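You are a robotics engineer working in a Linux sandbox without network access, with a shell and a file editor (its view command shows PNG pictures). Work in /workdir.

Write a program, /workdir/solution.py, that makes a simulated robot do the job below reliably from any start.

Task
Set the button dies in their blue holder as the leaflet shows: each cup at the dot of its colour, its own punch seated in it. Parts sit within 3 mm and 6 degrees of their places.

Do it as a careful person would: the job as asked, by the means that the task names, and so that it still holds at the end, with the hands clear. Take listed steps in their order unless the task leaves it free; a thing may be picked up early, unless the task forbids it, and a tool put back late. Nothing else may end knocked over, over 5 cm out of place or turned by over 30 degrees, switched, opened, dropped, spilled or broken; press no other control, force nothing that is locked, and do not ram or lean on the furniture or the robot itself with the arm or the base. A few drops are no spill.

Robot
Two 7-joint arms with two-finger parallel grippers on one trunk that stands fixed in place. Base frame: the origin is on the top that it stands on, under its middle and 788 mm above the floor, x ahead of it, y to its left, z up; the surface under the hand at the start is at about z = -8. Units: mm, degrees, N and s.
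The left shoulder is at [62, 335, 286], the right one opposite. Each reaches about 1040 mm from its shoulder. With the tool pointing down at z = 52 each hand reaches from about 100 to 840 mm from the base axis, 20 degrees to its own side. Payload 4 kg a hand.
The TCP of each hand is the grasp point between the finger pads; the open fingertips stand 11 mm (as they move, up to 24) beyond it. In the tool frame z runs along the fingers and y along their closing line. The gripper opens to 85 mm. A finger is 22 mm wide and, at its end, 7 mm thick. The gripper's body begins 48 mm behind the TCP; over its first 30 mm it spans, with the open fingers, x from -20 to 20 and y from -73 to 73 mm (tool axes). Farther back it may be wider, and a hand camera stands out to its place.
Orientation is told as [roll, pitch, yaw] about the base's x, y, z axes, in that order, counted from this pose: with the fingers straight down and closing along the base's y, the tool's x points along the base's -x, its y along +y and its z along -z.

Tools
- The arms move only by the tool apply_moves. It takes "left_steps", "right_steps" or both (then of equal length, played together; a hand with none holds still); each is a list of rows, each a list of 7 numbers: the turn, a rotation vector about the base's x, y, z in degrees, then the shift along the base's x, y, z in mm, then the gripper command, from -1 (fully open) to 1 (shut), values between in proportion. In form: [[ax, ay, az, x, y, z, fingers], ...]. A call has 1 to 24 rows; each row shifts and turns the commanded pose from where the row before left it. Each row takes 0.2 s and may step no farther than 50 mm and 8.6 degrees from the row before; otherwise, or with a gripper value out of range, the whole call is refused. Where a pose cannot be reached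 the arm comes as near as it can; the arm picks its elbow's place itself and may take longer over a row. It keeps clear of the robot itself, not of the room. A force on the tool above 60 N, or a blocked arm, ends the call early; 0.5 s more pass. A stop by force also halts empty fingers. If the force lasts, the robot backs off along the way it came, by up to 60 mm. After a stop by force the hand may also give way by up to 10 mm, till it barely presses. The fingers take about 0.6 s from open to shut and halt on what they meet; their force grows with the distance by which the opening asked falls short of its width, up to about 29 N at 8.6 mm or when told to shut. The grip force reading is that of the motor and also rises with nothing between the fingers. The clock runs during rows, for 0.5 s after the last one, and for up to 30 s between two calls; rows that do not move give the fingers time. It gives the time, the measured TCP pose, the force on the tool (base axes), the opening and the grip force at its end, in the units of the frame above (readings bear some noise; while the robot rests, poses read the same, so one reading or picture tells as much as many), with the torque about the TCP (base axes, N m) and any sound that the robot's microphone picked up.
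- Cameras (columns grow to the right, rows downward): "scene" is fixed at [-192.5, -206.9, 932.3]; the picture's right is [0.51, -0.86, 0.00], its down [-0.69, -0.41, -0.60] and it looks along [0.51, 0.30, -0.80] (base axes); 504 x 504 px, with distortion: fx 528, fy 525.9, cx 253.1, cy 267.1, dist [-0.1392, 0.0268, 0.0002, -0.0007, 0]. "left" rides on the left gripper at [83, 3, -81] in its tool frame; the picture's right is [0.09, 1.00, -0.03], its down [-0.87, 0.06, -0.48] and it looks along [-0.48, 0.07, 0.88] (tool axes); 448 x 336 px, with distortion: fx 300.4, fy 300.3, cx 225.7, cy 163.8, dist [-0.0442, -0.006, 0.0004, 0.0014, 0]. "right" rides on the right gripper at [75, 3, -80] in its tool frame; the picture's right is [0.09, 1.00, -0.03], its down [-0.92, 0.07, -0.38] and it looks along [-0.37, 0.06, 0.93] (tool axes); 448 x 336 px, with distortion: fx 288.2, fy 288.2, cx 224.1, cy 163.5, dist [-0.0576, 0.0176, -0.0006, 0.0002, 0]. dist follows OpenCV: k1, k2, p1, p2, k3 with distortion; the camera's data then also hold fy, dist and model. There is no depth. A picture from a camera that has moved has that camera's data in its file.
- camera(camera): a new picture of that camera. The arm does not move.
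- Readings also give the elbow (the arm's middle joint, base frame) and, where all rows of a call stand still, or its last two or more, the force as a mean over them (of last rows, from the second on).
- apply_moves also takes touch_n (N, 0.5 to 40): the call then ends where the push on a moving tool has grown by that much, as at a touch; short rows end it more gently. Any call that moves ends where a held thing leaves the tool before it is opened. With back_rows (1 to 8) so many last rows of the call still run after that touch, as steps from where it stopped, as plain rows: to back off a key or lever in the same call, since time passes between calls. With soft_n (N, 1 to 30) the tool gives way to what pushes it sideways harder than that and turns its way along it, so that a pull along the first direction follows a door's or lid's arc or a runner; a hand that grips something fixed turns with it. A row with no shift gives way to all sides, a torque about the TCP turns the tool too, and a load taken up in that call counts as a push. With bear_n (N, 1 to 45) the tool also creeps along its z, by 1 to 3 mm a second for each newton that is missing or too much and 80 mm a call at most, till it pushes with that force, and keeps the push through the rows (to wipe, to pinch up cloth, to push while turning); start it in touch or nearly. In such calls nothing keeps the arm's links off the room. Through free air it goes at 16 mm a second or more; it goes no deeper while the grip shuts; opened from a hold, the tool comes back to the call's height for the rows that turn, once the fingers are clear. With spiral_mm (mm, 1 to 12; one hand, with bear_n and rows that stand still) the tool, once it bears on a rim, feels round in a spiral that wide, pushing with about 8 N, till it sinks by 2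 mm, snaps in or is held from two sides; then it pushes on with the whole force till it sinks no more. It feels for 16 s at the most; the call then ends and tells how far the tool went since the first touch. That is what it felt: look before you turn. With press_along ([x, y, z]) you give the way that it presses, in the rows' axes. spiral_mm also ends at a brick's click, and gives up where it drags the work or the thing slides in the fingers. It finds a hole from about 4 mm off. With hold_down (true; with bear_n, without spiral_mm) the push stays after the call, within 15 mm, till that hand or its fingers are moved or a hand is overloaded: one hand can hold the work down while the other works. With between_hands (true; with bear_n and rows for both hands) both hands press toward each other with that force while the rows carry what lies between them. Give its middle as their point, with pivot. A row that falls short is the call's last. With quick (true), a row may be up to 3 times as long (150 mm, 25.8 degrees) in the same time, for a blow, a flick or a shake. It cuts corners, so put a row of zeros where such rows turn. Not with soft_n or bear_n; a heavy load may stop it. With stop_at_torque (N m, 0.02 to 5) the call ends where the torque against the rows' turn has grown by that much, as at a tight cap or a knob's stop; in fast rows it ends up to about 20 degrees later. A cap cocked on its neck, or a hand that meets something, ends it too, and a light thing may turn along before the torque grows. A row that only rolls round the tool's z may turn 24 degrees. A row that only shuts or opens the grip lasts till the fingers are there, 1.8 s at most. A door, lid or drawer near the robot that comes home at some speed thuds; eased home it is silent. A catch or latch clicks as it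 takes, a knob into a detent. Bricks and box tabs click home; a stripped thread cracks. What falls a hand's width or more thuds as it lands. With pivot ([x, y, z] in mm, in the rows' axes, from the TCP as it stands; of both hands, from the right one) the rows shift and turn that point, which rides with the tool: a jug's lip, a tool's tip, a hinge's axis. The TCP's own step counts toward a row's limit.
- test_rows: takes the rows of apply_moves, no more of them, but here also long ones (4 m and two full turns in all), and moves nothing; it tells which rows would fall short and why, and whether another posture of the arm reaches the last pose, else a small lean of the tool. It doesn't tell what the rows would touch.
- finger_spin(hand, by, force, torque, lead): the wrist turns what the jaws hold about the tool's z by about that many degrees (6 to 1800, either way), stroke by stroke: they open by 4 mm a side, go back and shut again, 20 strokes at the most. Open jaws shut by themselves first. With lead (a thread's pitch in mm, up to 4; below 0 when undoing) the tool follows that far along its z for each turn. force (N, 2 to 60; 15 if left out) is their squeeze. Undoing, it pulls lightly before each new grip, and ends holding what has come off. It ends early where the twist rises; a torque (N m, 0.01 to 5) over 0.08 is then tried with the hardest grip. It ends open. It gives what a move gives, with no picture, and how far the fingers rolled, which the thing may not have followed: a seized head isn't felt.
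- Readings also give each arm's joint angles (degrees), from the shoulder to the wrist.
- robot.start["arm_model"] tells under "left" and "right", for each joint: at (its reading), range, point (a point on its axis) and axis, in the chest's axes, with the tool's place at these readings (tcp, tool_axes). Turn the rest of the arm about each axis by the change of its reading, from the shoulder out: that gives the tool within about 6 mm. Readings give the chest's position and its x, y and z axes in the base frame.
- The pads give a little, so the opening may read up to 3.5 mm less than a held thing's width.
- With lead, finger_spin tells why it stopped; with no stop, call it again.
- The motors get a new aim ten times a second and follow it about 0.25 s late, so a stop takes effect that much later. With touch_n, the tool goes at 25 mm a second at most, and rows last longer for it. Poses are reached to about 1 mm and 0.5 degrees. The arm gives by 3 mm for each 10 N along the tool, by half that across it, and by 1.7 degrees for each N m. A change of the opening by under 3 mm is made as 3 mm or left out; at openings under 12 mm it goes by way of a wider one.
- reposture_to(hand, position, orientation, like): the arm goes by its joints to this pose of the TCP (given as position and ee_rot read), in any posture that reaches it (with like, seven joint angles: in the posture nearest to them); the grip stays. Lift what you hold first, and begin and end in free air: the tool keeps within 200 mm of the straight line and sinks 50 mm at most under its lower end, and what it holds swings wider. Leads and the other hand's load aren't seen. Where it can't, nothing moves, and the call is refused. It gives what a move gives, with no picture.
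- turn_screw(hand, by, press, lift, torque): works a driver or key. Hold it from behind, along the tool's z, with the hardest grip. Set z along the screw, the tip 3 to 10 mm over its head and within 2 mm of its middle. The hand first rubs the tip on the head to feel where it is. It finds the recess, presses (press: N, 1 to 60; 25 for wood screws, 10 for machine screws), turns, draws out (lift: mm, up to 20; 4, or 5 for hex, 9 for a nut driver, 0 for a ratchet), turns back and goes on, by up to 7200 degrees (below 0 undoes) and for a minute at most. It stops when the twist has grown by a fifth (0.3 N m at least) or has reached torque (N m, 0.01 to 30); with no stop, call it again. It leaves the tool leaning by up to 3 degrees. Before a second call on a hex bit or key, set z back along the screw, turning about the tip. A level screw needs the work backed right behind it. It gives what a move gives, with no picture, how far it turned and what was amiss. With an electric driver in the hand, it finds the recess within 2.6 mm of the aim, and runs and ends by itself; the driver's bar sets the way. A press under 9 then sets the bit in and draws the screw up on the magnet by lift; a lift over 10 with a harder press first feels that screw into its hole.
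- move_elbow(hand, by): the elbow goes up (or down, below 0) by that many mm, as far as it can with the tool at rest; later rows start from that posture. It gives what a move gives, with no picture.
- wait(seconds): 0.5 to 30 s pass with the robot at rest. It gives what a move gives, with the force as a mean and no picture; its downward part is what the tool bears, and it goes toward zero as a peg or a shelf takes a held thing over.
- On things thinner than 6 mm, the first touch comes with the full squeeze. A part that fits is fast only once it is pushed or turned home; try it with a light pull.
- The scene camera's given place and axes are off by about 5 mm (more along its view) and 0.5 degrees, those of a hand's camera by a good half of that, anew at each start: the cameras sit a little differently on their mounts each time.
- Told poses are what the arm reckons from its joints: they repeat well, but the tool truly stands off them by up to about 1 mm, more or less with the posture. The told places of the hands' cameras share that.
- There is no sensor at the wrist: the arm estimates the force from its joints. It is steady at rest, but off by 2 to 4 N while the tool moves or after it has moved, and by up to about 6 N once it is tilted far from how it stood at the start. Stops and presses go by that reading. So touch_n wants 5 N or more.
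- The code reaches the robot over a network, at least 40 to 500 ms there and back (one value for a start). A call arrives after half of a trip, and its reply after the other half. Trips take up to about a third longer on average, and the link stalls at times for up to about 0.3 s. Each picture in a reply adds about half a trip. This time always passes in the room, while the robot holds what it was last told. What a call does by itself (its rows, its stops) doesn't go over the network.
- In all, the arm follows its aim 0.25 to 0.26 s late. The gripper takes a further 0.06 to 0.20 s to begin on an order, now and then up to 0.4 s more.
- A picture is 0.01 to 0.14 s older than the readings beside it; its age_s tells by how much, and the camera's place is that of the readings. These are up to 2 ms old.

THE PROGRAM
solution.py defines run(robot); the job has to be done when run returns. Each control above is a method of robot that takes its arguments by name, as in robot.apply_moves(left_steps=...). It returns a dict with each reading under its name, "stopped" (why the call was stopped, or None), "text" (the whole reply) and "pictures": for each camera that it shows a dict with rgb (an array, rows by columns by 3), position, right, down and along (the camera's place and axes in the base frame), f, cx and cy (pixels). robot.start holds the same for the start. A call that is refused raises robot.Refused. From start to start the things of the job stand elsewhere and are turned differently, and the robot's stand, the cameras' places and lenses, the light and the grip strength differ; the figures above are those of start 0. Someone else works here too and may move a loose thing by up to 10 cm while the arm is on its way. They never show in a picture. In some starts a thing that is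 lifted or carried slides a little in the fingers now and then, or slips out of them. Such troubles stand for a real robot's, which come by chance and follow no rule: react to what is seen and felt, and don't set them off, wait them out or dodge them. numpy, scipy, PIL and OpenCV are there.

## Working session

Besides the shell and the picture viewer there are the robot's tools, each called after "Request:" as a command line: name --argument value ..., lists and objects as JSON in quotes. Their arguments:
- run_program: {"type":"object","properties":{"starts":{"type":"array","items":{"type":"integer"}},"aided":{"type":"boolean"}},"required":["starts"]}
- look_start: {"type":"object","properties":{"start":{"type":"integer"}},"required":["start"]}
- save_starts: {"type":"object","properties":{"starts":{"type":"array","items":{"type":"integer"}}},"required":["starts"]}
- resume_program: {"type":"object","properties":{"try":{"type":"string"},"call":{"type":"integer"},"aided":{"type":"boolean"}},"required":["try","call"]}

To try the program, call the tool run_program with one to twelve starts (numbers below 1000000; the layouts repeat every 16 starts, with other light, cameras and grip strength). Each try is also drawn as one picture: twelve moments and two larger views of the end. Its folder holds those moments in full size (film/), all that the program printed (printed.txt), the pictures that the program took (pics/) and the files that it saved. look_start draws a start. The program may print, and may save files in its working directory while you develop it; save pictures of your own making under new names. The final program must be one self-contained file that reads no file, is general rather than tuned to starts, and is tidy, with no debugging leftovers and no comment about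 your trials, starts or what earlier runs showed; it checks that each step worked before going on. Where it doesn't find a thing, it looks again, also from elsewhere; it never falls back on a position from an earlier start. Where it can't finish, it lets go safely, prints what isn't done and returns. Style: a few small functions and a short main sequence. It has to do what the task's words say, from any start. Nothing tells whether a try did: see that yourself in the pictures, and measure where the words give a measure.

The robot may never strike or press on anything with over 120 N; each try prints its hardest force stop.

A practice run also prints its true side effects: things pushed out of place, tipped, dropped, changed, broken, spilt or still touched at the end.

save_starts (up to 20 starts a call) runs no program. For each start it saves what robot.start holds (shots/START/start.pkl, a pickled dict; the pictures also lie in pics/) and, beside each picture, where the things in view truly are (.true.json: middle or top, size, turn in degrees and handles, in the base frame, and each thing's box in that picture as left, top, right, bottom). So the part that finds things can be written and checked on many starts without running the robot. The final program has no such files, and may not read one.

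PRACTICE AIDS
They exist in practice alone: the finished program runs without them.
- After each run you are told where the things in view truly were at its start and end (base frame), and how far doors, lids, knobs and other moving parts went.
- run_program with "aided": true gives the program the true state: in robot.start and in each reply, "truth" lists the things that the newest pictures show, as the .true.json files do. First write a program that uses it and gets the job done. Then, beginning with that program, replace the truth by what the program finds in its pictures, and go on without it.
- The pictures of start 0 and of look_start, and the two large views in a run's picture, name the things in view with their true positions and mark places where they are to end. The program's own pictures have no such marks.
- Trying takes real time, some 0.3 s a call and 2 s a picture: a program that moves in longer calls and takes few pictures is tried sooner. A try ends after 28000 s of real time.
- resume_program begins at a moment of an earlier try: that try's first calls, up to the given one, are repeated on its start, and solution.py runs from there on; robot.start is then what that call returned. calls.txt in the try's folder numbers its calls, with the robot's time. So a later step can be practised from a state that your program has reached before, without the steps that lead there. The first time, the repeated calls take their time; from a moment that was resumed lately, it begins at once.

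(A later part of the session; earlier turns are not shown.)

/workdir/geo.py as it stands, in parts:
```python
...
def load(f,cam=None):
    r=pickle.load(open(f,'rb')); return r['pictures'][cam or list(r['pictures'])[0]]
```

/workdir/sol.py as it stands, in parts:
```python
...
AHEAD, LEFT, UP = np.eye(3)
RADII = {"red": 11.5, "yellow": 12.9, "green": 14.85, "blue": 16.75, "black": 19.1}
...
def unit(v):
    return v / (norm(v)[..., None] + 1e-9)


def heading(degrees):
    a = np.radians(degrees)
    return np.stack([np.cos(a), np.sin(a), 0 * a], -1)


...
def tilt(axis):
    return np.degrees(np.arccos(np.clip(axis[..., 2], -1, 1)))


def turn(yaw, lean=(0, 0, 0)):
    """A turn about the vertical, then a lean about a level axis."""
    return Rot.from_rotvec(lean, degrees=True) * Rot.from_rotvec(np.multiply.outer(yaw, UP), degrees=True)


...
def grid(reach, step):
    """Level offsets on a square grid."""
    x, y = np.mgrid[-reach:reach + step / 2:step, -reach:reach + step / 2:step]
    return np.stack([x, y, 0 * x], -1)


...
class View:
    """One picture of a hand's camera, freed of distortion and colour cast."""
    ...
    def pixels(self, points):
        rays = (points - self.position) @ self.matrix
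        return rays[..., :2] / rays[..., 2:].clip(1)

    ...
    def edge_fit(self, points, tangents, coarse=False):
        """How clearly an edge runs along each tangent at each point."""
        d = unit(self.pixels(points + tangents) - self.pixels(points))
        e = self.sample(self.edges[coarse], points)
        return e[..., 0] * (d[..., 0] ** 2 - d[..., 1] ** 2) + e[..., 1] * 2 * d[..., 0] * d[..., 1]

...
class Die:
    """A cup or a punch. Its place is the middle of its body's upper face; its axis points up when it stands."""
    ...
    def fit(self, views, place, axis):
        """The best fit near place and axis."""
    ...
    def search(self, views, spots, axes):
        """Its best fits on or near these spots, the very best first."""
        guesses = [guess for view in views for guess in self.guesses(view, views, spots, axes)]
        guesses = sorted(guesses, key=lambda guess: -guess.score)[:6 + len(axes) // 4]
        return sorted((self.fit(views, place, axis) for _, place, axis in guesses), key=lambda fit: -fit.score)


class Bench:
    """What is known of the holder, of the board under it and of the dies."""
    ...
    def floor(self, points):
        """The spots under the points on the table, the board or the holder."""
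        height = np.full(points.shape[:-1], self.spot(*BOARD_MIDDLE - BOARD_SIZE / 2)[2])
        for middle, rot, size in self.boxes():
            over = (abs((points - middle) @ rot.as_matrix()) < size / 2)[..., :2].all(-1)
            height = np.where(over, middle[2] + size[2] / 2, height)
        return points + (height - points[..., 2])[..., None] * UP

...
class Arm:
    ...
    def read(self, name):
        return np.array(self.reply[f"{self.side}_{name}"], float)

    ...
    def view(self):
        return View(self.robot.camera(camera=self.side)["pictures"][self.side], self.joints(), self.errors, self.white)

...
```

View /workdir/v/a.png

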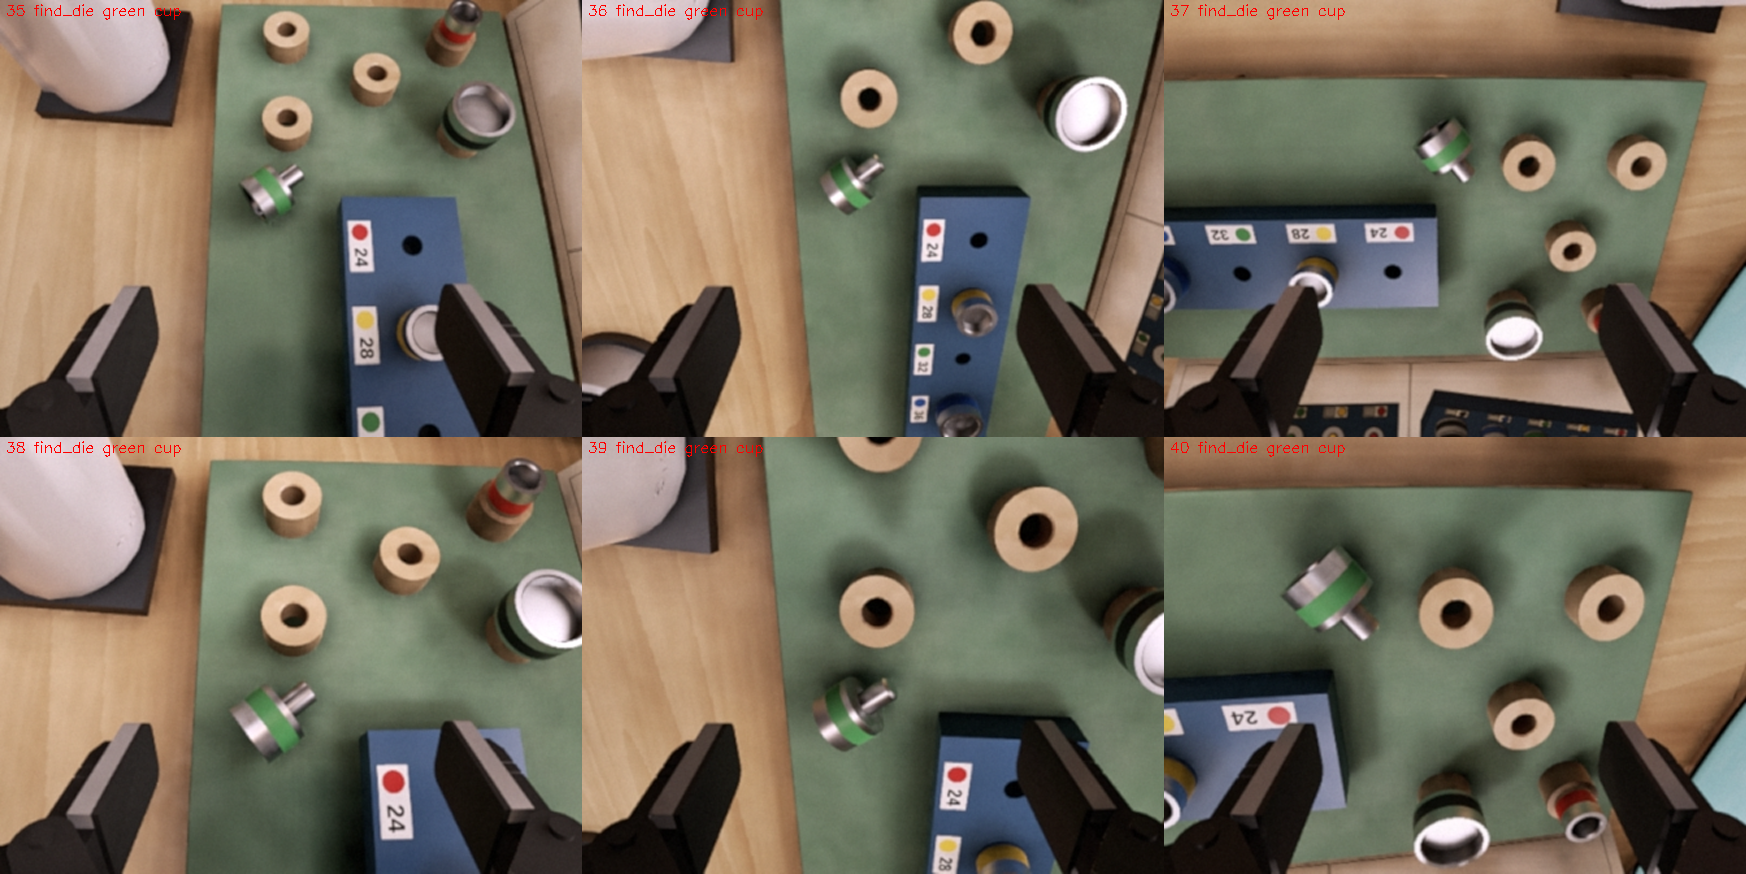

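```bash
cd /workdir && python - <<'E'
import re
for s in (20,21):
    L=open(f'runs/010_start{s}/out.txt').read().split('\n')
    idx=[i for i,l in enumerate(L) if (m:=re.search(r'J \[(.*?)\]',l)) and abs(int(m.group(1).split()[2]))>70]
    print(s,len(L),idx[:3])
    i=idx[0]
    for l in L[max(0,i-22):i+12]:
        if 'NOTE' in l or 'pic' in l: continue
        print(re.sub(r'F \[.*?\] ','',l)[:170])
E
```

```text
20 309 [171, 174, 181]
     r t 249.5 14  [366.9 252.  128.7] [ 12.9  34.4 -80. ] o 84.7 J [ 56  40   0  97 -58  15  93]  
     r t 251.5 5  [361.4 311.2 126.3] [ 12.4   4.7 -83.9] o 85.0 J [ 83  60  44  50 -32  67  43]  
     r t 255.3 14  [372.2 347.6 111.4] [  4.9 -20.8   4.9] o 84.7 J [ 82  63  32  44 -13  62 120]  
  PLAN red cup pitch -120 [-18.7   0.  -26.9] w 23.9 31.9 take [  -2.6   61.2 -156.1] put [ -0.  -30.  -94.1] goal [220.4 151.5  33.4] [-0.1 -1.  -0. ] SPOT
     r t 272.9 24  [309.9 316.7 104.3] [   8.3   59.1 -143.5] o 32.5 J [  98   56   15   90   85   39 -134]  
     r t 273.7 1  [308.  315.  103.4] [  -2.6   61.5 -156.2] o 32.5 J [  99   57   17   90   87   40 -144]  
     r t 274.8 2  [353.8 339.4  75.1] [  -2.5   61.5 -156. ] o 32.5 J [  94   63   17   84   89   36 -143]  
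     r t 276.8 7 {'touch_n': 8} [354.2 340.1  47.2] [  -2.9   61.6 -156.4] o 32.5 J [  94   66   18   83   91   36 -147]  
     r t 277.9 1  [353.7 340.3  47.2] [  -2.6   61.5 -156.1] o 23.4 J [  94   66   17   82   91   36 -146]  
     r t 279.2 3  [353.8 339.2  88.2] [  -2.4   61.3 -155.9] o 23.4 J [  94   61   17   84   88   37 -141]  
     r t 284.0 20  [326.4 322.   87.8] [  16.9   43.6 -135.6] o 23.4 J [ 53  87 -86  76 130 101 -88]  ['right hand out of reach, approached as far as the arm can: row 4 (
  SHORT [222.3 178.3  90.1] [326.4 322.   87.8]
red cup: the arm does not reach its place
     r t 284.8 1  [326.8 322.   95.1] [  16.9   43.6 -135.7] o 23.4 J [ 53  86 -86  76 130 101 -88]  
     r t 287.1 9  [203.7 193.1  95.7] [  17.    43.7 -135.6] o 23.1 J [  61   67  -65  104  102   98 -124]  
     r t 287.9 1  [204.1 193.5  95.7] [  16.9   43.7 -135.7] o 23.1 J [  61   67  -65  104  102   98 -124]  
     r t 292.4 20 {'touch_n': 6} [203.9 194.   55. ] [  16.9   43.9 -135.8] o 23.1 J [  62   71  -62  104  106   96 -128] stopped in row 20 (right hand): the force on the
  TOUCH 2.7
     r t 293.4 1  [204.  194.   54.9] [  16.9   43.9 -135.8] o 34.6 J [  62   71  -62  104  106   96 -128]  
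     r t 294.7 4  [204.1 193.7 110.4] [  17.1   43.6 -135.5] o 34.6 J [  61   65  -66  104  100   97 -123]  
     r t 297.8 12  [238.8  81.7 149.9] [  0.5  42.  -83.5] o 85.0 J [ -3  70 -93 132 103  45 -46]  
21 201 [152, 157, 160]
     r t 209.1 1  [292.7 305.8  98.8] [  0.   -0.1 -82.5] o 41.1 J [ 78  63  27  42 -24  78  37]  
     r t 211.3 7 {'touch_n': 8} [292.6 305.4  68.4] [  0.   -0.1 -82.5] o 41.1 J [ 78  64  26  44 -24  74  38]  
     r t 212.7 1  [292.9 305.4  68.8] [  0.1  -0.1 -82.5] o 22.8 J [ 78  64  26  44 -24  74  38]  
     r t 213.9 2  [293.1 305.7 106.8] [  0.    0.  -82.5] o 22.8 J [ 77  62  26  41 -23  79  37]  
     r t 216.8 11  [245.1 216.7 126.2] [ -9.9  12.8 -83.4] o 36.4 J [ 73  42  18  82 -34  57  56]  
DROP red cup
red cup: it slipped out of the fingers
     r t 219.4 1  [245.2 216.7 125.9] [ -9.9  12.7 -83.4] o 11.9 J [ 73  42  18  82 -34  57  56]  
     r t 221.0 4  [245.7 216.4 181.6] [ -9.8  12.8 -83.4] o 11.9 J [ 74  39  19  78 -31  64  52]  
     r t 223.6 5  [250.1 107.9 144.8] [ -0.2  41.9 -82.4] o 85.3 J [ 47  26   1 128 -98  32 142]  
     r t 226.9 7  [238.2 201.5 192.4] [  0.2   0.  -82.5] o 85.3 J [ 90  42  37  72 -25  73  43]  
     r t 231.0 14  [239.9 206.1 192. ] [-0.1 -8.   8. ] o 85.3 J [ 85  38  17  75  -3  64 118]  
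  holder [-0.4  0.4  0.  -0.4  0.4  0. ]
     r t 238.8 15  [226.2 159.3 100.6] [ -1.3  36.1 -82.7] o 85.3 J [  39   36  -24  120 -103    9  142]  
     r t 241.7 6  [220.2 197.5 135.7] [ -0.2  -0.2 -82.3] o 85.3 J [  46   53  -55   76 -135  -72  173]  
     r t 244.2 14  [226.6 203.6 136.3] [  1.5  -0.3 -64. ] o 85.3 J [  44   84 -109   76  -89 -110  175]  ['right hand out of reach, approached as far as the arm can: row
  SHORT [246.8 229.3 139.9] [226.6 203.6 136.3]
  PLAN red cup pitch 0 [0.  0.  7.3] w 23.2 41.2 take [   0.     0.  -142.2] put [  0.    0.  -82.2] goal [267.2 147.8  64.8] [0. 0. 1.] SEAT
     r t 252.5 12  [222.5 234.  124.5] [  -0.1   -0.3 -142.3] o 41.1 J [  45   77  -93   68 -100  -97  102]  
     r t 253.9 1  [222.6 233.8  94.5] [  -0.1   -0.3 -142.3] o 41.1 J [ 45  79 -91  70 -99 -95 102]  
     r t 255.9 6 {'touch_n': 8} [222.3 233.9  64.3] [  -0.1   -0.3 -142.3] o 41.1 J [ 44  82 -90  71 -97 -93 101]  
     r t 257.3 1  [222.5 233.9  64.7] [  -0.1   -0.3 -142.3] o 22.8 J [ 44  82 -90  71 -97 -93 101]  
     r t 258.6 3  [222.6 233.7 106.5] [  -0.1   -0.3 -142.3] o 22.8 J [  45   78  -92   69 -100  -96  102]  
```

```bash
cd /workdir && python - <<'E'
import pickle,json,glob,cv2,numpy as np
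ims=[]
for s in list(range(20))+[32,48]:
    d=pickle.load(open(f'shots/{s}/start.pkl','rb'))
    t=json.load(open(glob.glob(f'shots/{s}/pics/*scene*.true.json')[0]))
    t=t['things'] if isinstance(t,dict) else t
    T={k['name']:k for k in t}
    h=T['die holder']['centre'][2] if 'die holder' in T else 0
    print(s,[round(k['centre'][2]-h,1) for n,k in T.items() if 'cup die' in n])
    p=d['pictures']['scene']
    c=np.mean([k['centre'] for n,k in T.items() if 'cup die' in n],0)-p['position']
    u=int(p['cx']+p['f']*(c@p['right'])/(c@p['along']));v=int(p['cy']+p['f']*(c@p['down'])/(c@p['along']))
    im=cv2.getRectSubPix(p['rgb'],(110,110),(u,v))
    im=cv2.resize(im[...,::-1],None,fx=2.6,fy=2.6,interpolation=cv2.INTER_CUBIC);cv2.putText(im,str(s),(3,15),0,.5,(0,0,255),1);ims.append(im)
ims+=[ims[0]*0]*2
cv2.imwrite('v/a.png',np.vstack([np.hstack(ims[i:i+6]) for i in range(0,24,6)]))
E
```

```text
0 [8.0, 6.0, 8.0, 8.0, 8.0]
1 [8.0, 8.0, 8.0, 8.0, 8.0]
2 [8.0, 8.0, 8.0, 8.0, 8.0]
3 [7.0, 7.0, 7.0, 7.0, 7.0]
4 [8.0, 8.0, 8.0, 8.0, 8.0]
5 [7.0, 7.0, 7.0, 7.0]
6 [7.0, 7.0, 7.0, 7.0, 7.0]
7 [7.0, 7.0, 7.0, 7.0, 7.0]
8 [8.0, 8.0, 8.0, 8.0, 8.0]
9 [38.0, 38.0, 38.0, 38.0, 38.0]
10 [32.0, 33.0, 33.0, 33.0, 33.0]
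11 [43.0, 43.0, 41.0, 43.0, 43.0]
12 [6.0, 6.0, 7.0, 7.0, 7.0]
13 [40.0, 40.0, 40.0, 40.0, 40.0]
14 [8.0, 8.0, 8.0, 8.0, 8.0]
15 [8.0, 8.0, 8.0, 8.0, 8.0]
16 [35.0, 33.0, 35.0, 35.0, 35.0]
17 [8.0, 8.0, 8.0, 8.0, 8.0]
18 [8.0, 8.0, 8.0, 8.0, 8.0]
19 [34.0, 34.0, 34.0, 34.0, 34.0]
32 [8.0, 6.0, 8.0, 8.0, 8.0]
48 [8.0, 6.0, 8.0, 8.0, 8.0]
```

View /workdir/v/a.png

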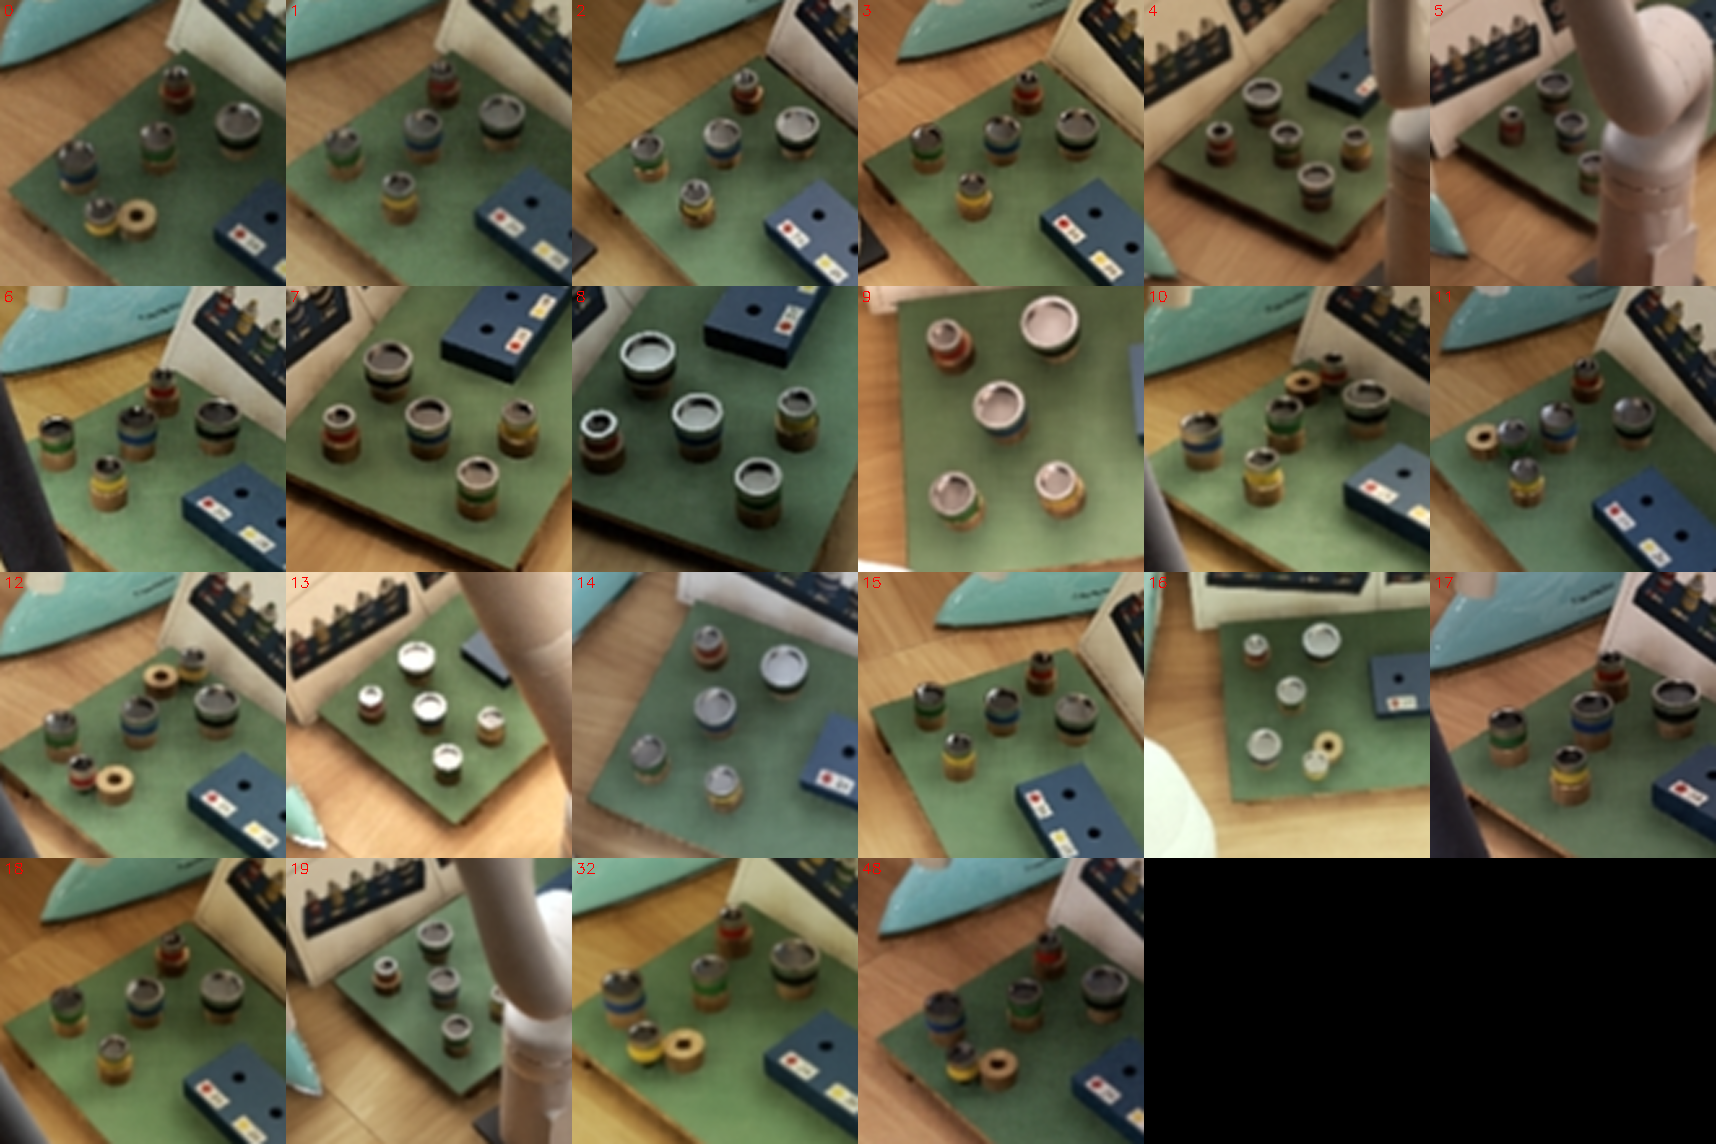

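```bash
cd /workdir && cat > data.py <<'E'
import pickle,numpy as np,re
import sol
from sol import *
np.set_printoptions(suppress=True, precision=2, linewidth=200)
def triplets(run,pat='find_die',limit=999):
    L=pickle.load(open(f'runs/{run}/log.pkl','rb'))[:limit]
    i=0
    while i+2<len(L):
        if all(re.search(pat,e['name']) and e['name']==L[i]['name'] and 'find_holder' not in e['name'] for e in L[i:i+3]):
            yield i,L[i:i+3]; i+=3
        else: i+=1
def mk(es):
    views=[View(e['pic'],e['joints'],e['fix'],e['white']) for e in es]
    return views,Bench(es[0]['dots'],list(RADII)[::-1])
def centre(b,die,fit): return fit.place - fit.axis * b.scale * (17 if die.kind == 'cup' else 3.3)
E
cat > t30.py <<'E'
from data import *
for run in ('010_start0','010_start19','010_start20','010_start21','009_start19','009_start2'):
    for i,es in triplets(run,limit=150):
        name=' '.join(es[0]['name'].split()[-2:]); t=es[-1]['truth'].get(name+' die')
        print(run,i,name,t and (t['centre'],t['tilt']), round(es[1]['pos'][2]))
E
python t30.py
```

```text
010_start0 17 green cup ([321.0, -17.0, 49.0], 40) 191
010_start0 20 green cup ([321.0, -17.0, 49.0], 40) 147
010_start0 49 yellow punch ([194.0, -183.0, 34.0], 0) 179
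010_start0 52 yellow punch ([194.0, -183.0, 34.0], 0) 115
010_start0 56 yellow punch ([203.0, -184.0, 34.0], 0) 179
010_start0 59 yellow punch ([203.0, -184.0, 34.0], 0) 114
010_start19 14 yellow cup ([206.0, 148.0, 28.0], 90) 181
010_start19 17 yellow cup ([206.0, 148.0, 28.0], 90) 104
010_start19 22 yellow cup ([200.0, 177.0, 28.0], 90) 181
010_start19 25 yellow cup ([200.0, 177.0, 28.0], 90) 105
010_start19 35 green cup ([199.0, 224.0, 30.0], 90) 181
010_start19 38 green cup ([199.0, 224.0, 30.0], 90) 110
010_start19 42 green cup ([178.0, 199.0, 30.0], 90) 180
010_start19 45 green cup ([178.0, 199.0, 30.0], 90) 104
010_start19 48 green cup ([178.0, 199.0, 30.0], 90) 86
010_start19 51 green cup ([178.0, 199.0, 30.0], 90) 181
010_start19 54 green cup ([178.0, 199.0, 30.0], 90) 91
010_start19 57 green cup ([178.0, 199.0, 30.0], 90) 189
010_start19 60 green cup ([178.0, 199.0, 30.0], 90) 104
010_start19 64 green cup ([178.0, 199.0, 30.0], 90) 199
010_start19 67 green cup ([178.0, 199.0, 30.0], 90) 109
010_start19 71 green cup ([168.0, 179.0, 30.0], 90) 181
010_start19 74 green cup ([168.0, 180.0, 30.0], 90) 105
010_start19 77 green cup ([168.0, 180.0, 30.0], 90) 190
010_start19 80 green cup ([168.0, 180.0, 30.0], 90) 108
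010_start19 84 green cup ([167.0, 148.0, 30.0], 90) 181
010_start19 87 green cup ([167.0, 148.0, 30.0], 90) 88
010_start19 92 black cup ([281.0, 218.0, 34.0], 0) 182
010_start19 95 black cup ([281.0, 218.0, 34.0], 0) 128
010_start19 99 black cup ([298.0, -17.0, 76.0], 0) 181
010_start19 102 black cup ([298.0, -17.0, 76.0], 0) 170
010_start19 106 black cup ([222.0, -3.0, 32.0], 0) 180
010_start19 109 black cup ([222.0, -3.0, 32.0], 0) 127
010_start19 113 black cup ([228.0, -2.0, 32.0], 0) 181
010_start19 116 black cup ([228.0, -2.0, 32.0], 0) 128
010_start19 120 black cup ([228.0, -3.0, 32.0], 0) 181
010_start19 123 black cup ([228.0, -3.0, 32.0], 0) 126
010_start19 128 red cup ([264.0, 291.0, 34.0], 0) 179
010_start19 131 red cup ([264.0, 291.0, 34.0], 0) 129
010_start19 135 red cup ([227.0, 191.0, 27.0], 90) 181
010_start19 138 red cup ([227.0, 191.0, 27.0], 90) 82
010_start19 141 red cup ([227.0, 191.0, 27.0], 90) 181
010_start19 144 red cup ([227.0, 191.0, 27.0], 90) 103
010_start19 147 red cup ([227.0, 191.0, 27.0], 90) 179
010_start20 26 red cup ([372.0, 347.0, 38.0], 180) 196
010_start20 29 red cup ([372.0, 347.0, 38.0], 180) 126
010_start20 33 red cup ([217.0, 192.0, 38.0], 180) 199
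010_start20 36 red cup ([217.0, 192.0, 38.0], 180) 109
010_start20 41 red cup ([229.0, 168.0, 32.0], 90) 197
010_start20 44 red cup ([229.0, 168.0, 32.0], 90) 115
010_start20 47 red cup ([229.0, 168.0, 32.0], 90) 197
010_start20 50 red cup ([229.0, 168.0, 32.0], 90) 116
010_start20 53 red cup ([229.0, 168.0, 32.0], 90) 196
010_start20 56 red cup ([229.0, 168.0, 32.0], 90) 117
010_start21 26 red cup ([223.0, 233.0, 40.0], 0) 192
010_start21 29 red cup ([223.0, 233.0, 40.0], 0) 135Traceback (most recent call last):
  File "/workdir/t30.py", line 3, in <module>
    for i,es in triplets(run,limit=150):
                ~~~~~~~~^^^^^^^^^^^^^^^
  File "/workdir/data.py", line 9, in triplets
    if all(re.search(pat,e['name']) and e['name']==L[i]['name'] and 'find_holder' not in e['name'] for e in L[i:i+3]):
       ~~~^^^^^^^^^^^^^^^^^^^^^^^^^^^^^^^^^^^^^^^^^^^^^^^^^^^^^^^^^^^^^^^^^^^^^^^^^^^^^^^^^^^^^^^^^^^^^^^^^^^^^^^^^^^
  File "/workdir/data.py", line 9, in <genexpr>
    if all(re.search(pat,e['name']) and e['name']==L[i]['name'] and 'find_holder' not in e['name'] for e in L[i:i+3]):
                         ~^^^^^^^^
TypeError: tuple indices must be integers or slices, not str
```

```bash
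cd /workdir && cat >> data.py <<'E'
FALLEN = np.array([turn(0, lean * heading(way)).apply(UP) for lean, step in ((30, 40), (58, 20), (90, 18), (127, 24), (180, 360)) for way in range(0, 360, step)])
def overlay(view,die,fit,S=5,W=60):
    c=view.pixels(fit.place-fit.axis*(17 if die.kind=='cup' else 4))
    im=cv2.resize(cv2.getRectSubPix(view.rgb,(W,W),tuple(map(float,c))),None,fx=S,fy=S,interpolation=cv2.INTER_CUBIC).clip(0,255).astype('u1')[...,::-1].copy()
    sight=unit(view.position-fit.place);ac=unit(np.cross(fit.axis,sight));F=np.stack([np.cross(ac,fit.axis),ac,fit.axis]);a=int(np.degrees(np.arccos(fit.axis@sight)))
    P=fit.place+die.outline@F
    e=view.edge_fit(P[None],(die.tangents@F)[None])[0]
    for p,w,q in zip(view.pixels(P),die.outline_weights[a],e):
        if w>0: cv2.circle(im,tuple(int(x) for x in (p-c+W/2)*S),2,(0,255,0) if q>.25 else (0,255,255) if q>.05 else (0,0,255),-1)
    cv2.putText(im,'%.2f a%d'%((e*die.outline_weights[a]).sum(),a),(3,15),0,.5,(255,255,255),1)
    return im
E
cat > t31.py <<'E'
from data import *
out=[];rows=[]
for run,ids in (('010_start0',(17,20)),('010_start19',(14,17,22,25,35,38,84,87,135,138)),('010_start20',(26,29,33,36,41,44))):
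    for i,es in triplets(run,limit=150):
        if i not in ids: continue
        col,kind=es[0]['name'].split()[-2:]; t=es[-1]['truth'][f'{col} {kind} die']
        views,b=mk(es); die=Die(kind,col,b.scale,None)
        fit=die.search(views,b.floor(np.array(t['centre'])+grid(30,2.5).reshape(-1,3)),FALLEN)[0]
        print(run,i,col,kind,'%.2f'%fit.score,tilt(fit.axis).round(),t['tilt'],centre(b,die,fit)-t['centre'])
        out.append((run,i,col,kind,tuple(fit)))
        if es[1]['pos'][2]<150: rows.append(np.hstack([overlay(v,die,fit,3,96) for v in views]))
pickle.dump(out,open('fits.pkl','wb'))
rows=rows[:8]
cv2.imwrite('v/a.png',np.vstack([np.hstack(rows[i:i+2]) for i in range(0,len(rows),2)]))
E
time python t31.py
```

```text
010_start0 17 green cup 0.29 42.0 40 [-0.43  0.53  0.03]
010_start0 20 green cup 0.31 40.0 40 [-0.28 -0.55  0.78]
010_start19 14 yellow cup 0.27 90.0 90 [ 1.   -0.48  0.45]
010_start19 17 yellow cup 0.29 93.0 90 [ 1.59 -0.07  0.24]
010_start19 22 yellow cup 0.32 91.0 90 [ 0.71 -0.42 -0.15]
010_start19 25 yellow cup 0.33 91.0 90 [ 1.02 -0.41 -0.55]
010_start19 35 green cup 0.26 91.0 90 [ 0.78 -0.34  0.09]
010_start19 38 green cup 0.29 89.0 90 [ 0.6  -0.43 -0.79]
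010_start19 84 green cup 0.25 89.0 90 [ 0.17 -0.54 -0.31]
010_start19 87 green cup 0.20 178.0 90 [-2.72 47.82  1.57]
010_start19 135 red cup 0.27 89.0 90 [ 1.95 -1.06 -1.27]
010_start19 138 red cup 0.09 132.0 90 [-1.73 -2.24 -6.71]
010_start20 26 red cup 0.36 178.0 180 [-0.5  -1.01  0.27]
010_start20 29 red cup 0.36 178.0 180 [-0.21 -0.88  0.1 ]
010_start20 33 red cup 0.32 178.0 180 [ 0.34 -1.6  -0.44]
010_start20 36 red cup 0.32 178.0 180 [ 0.04 -1.3  -0.42]
010_start20 41 red cup 0.28 96.0 90 [ 0.22 -0.36  1.41]
010_start20 44 red cup 0.32 91.0 90 [ 0.23 -1.14  0.05]
real	1m7.373s
user	1m4.350s
sys	0m2.736s
```

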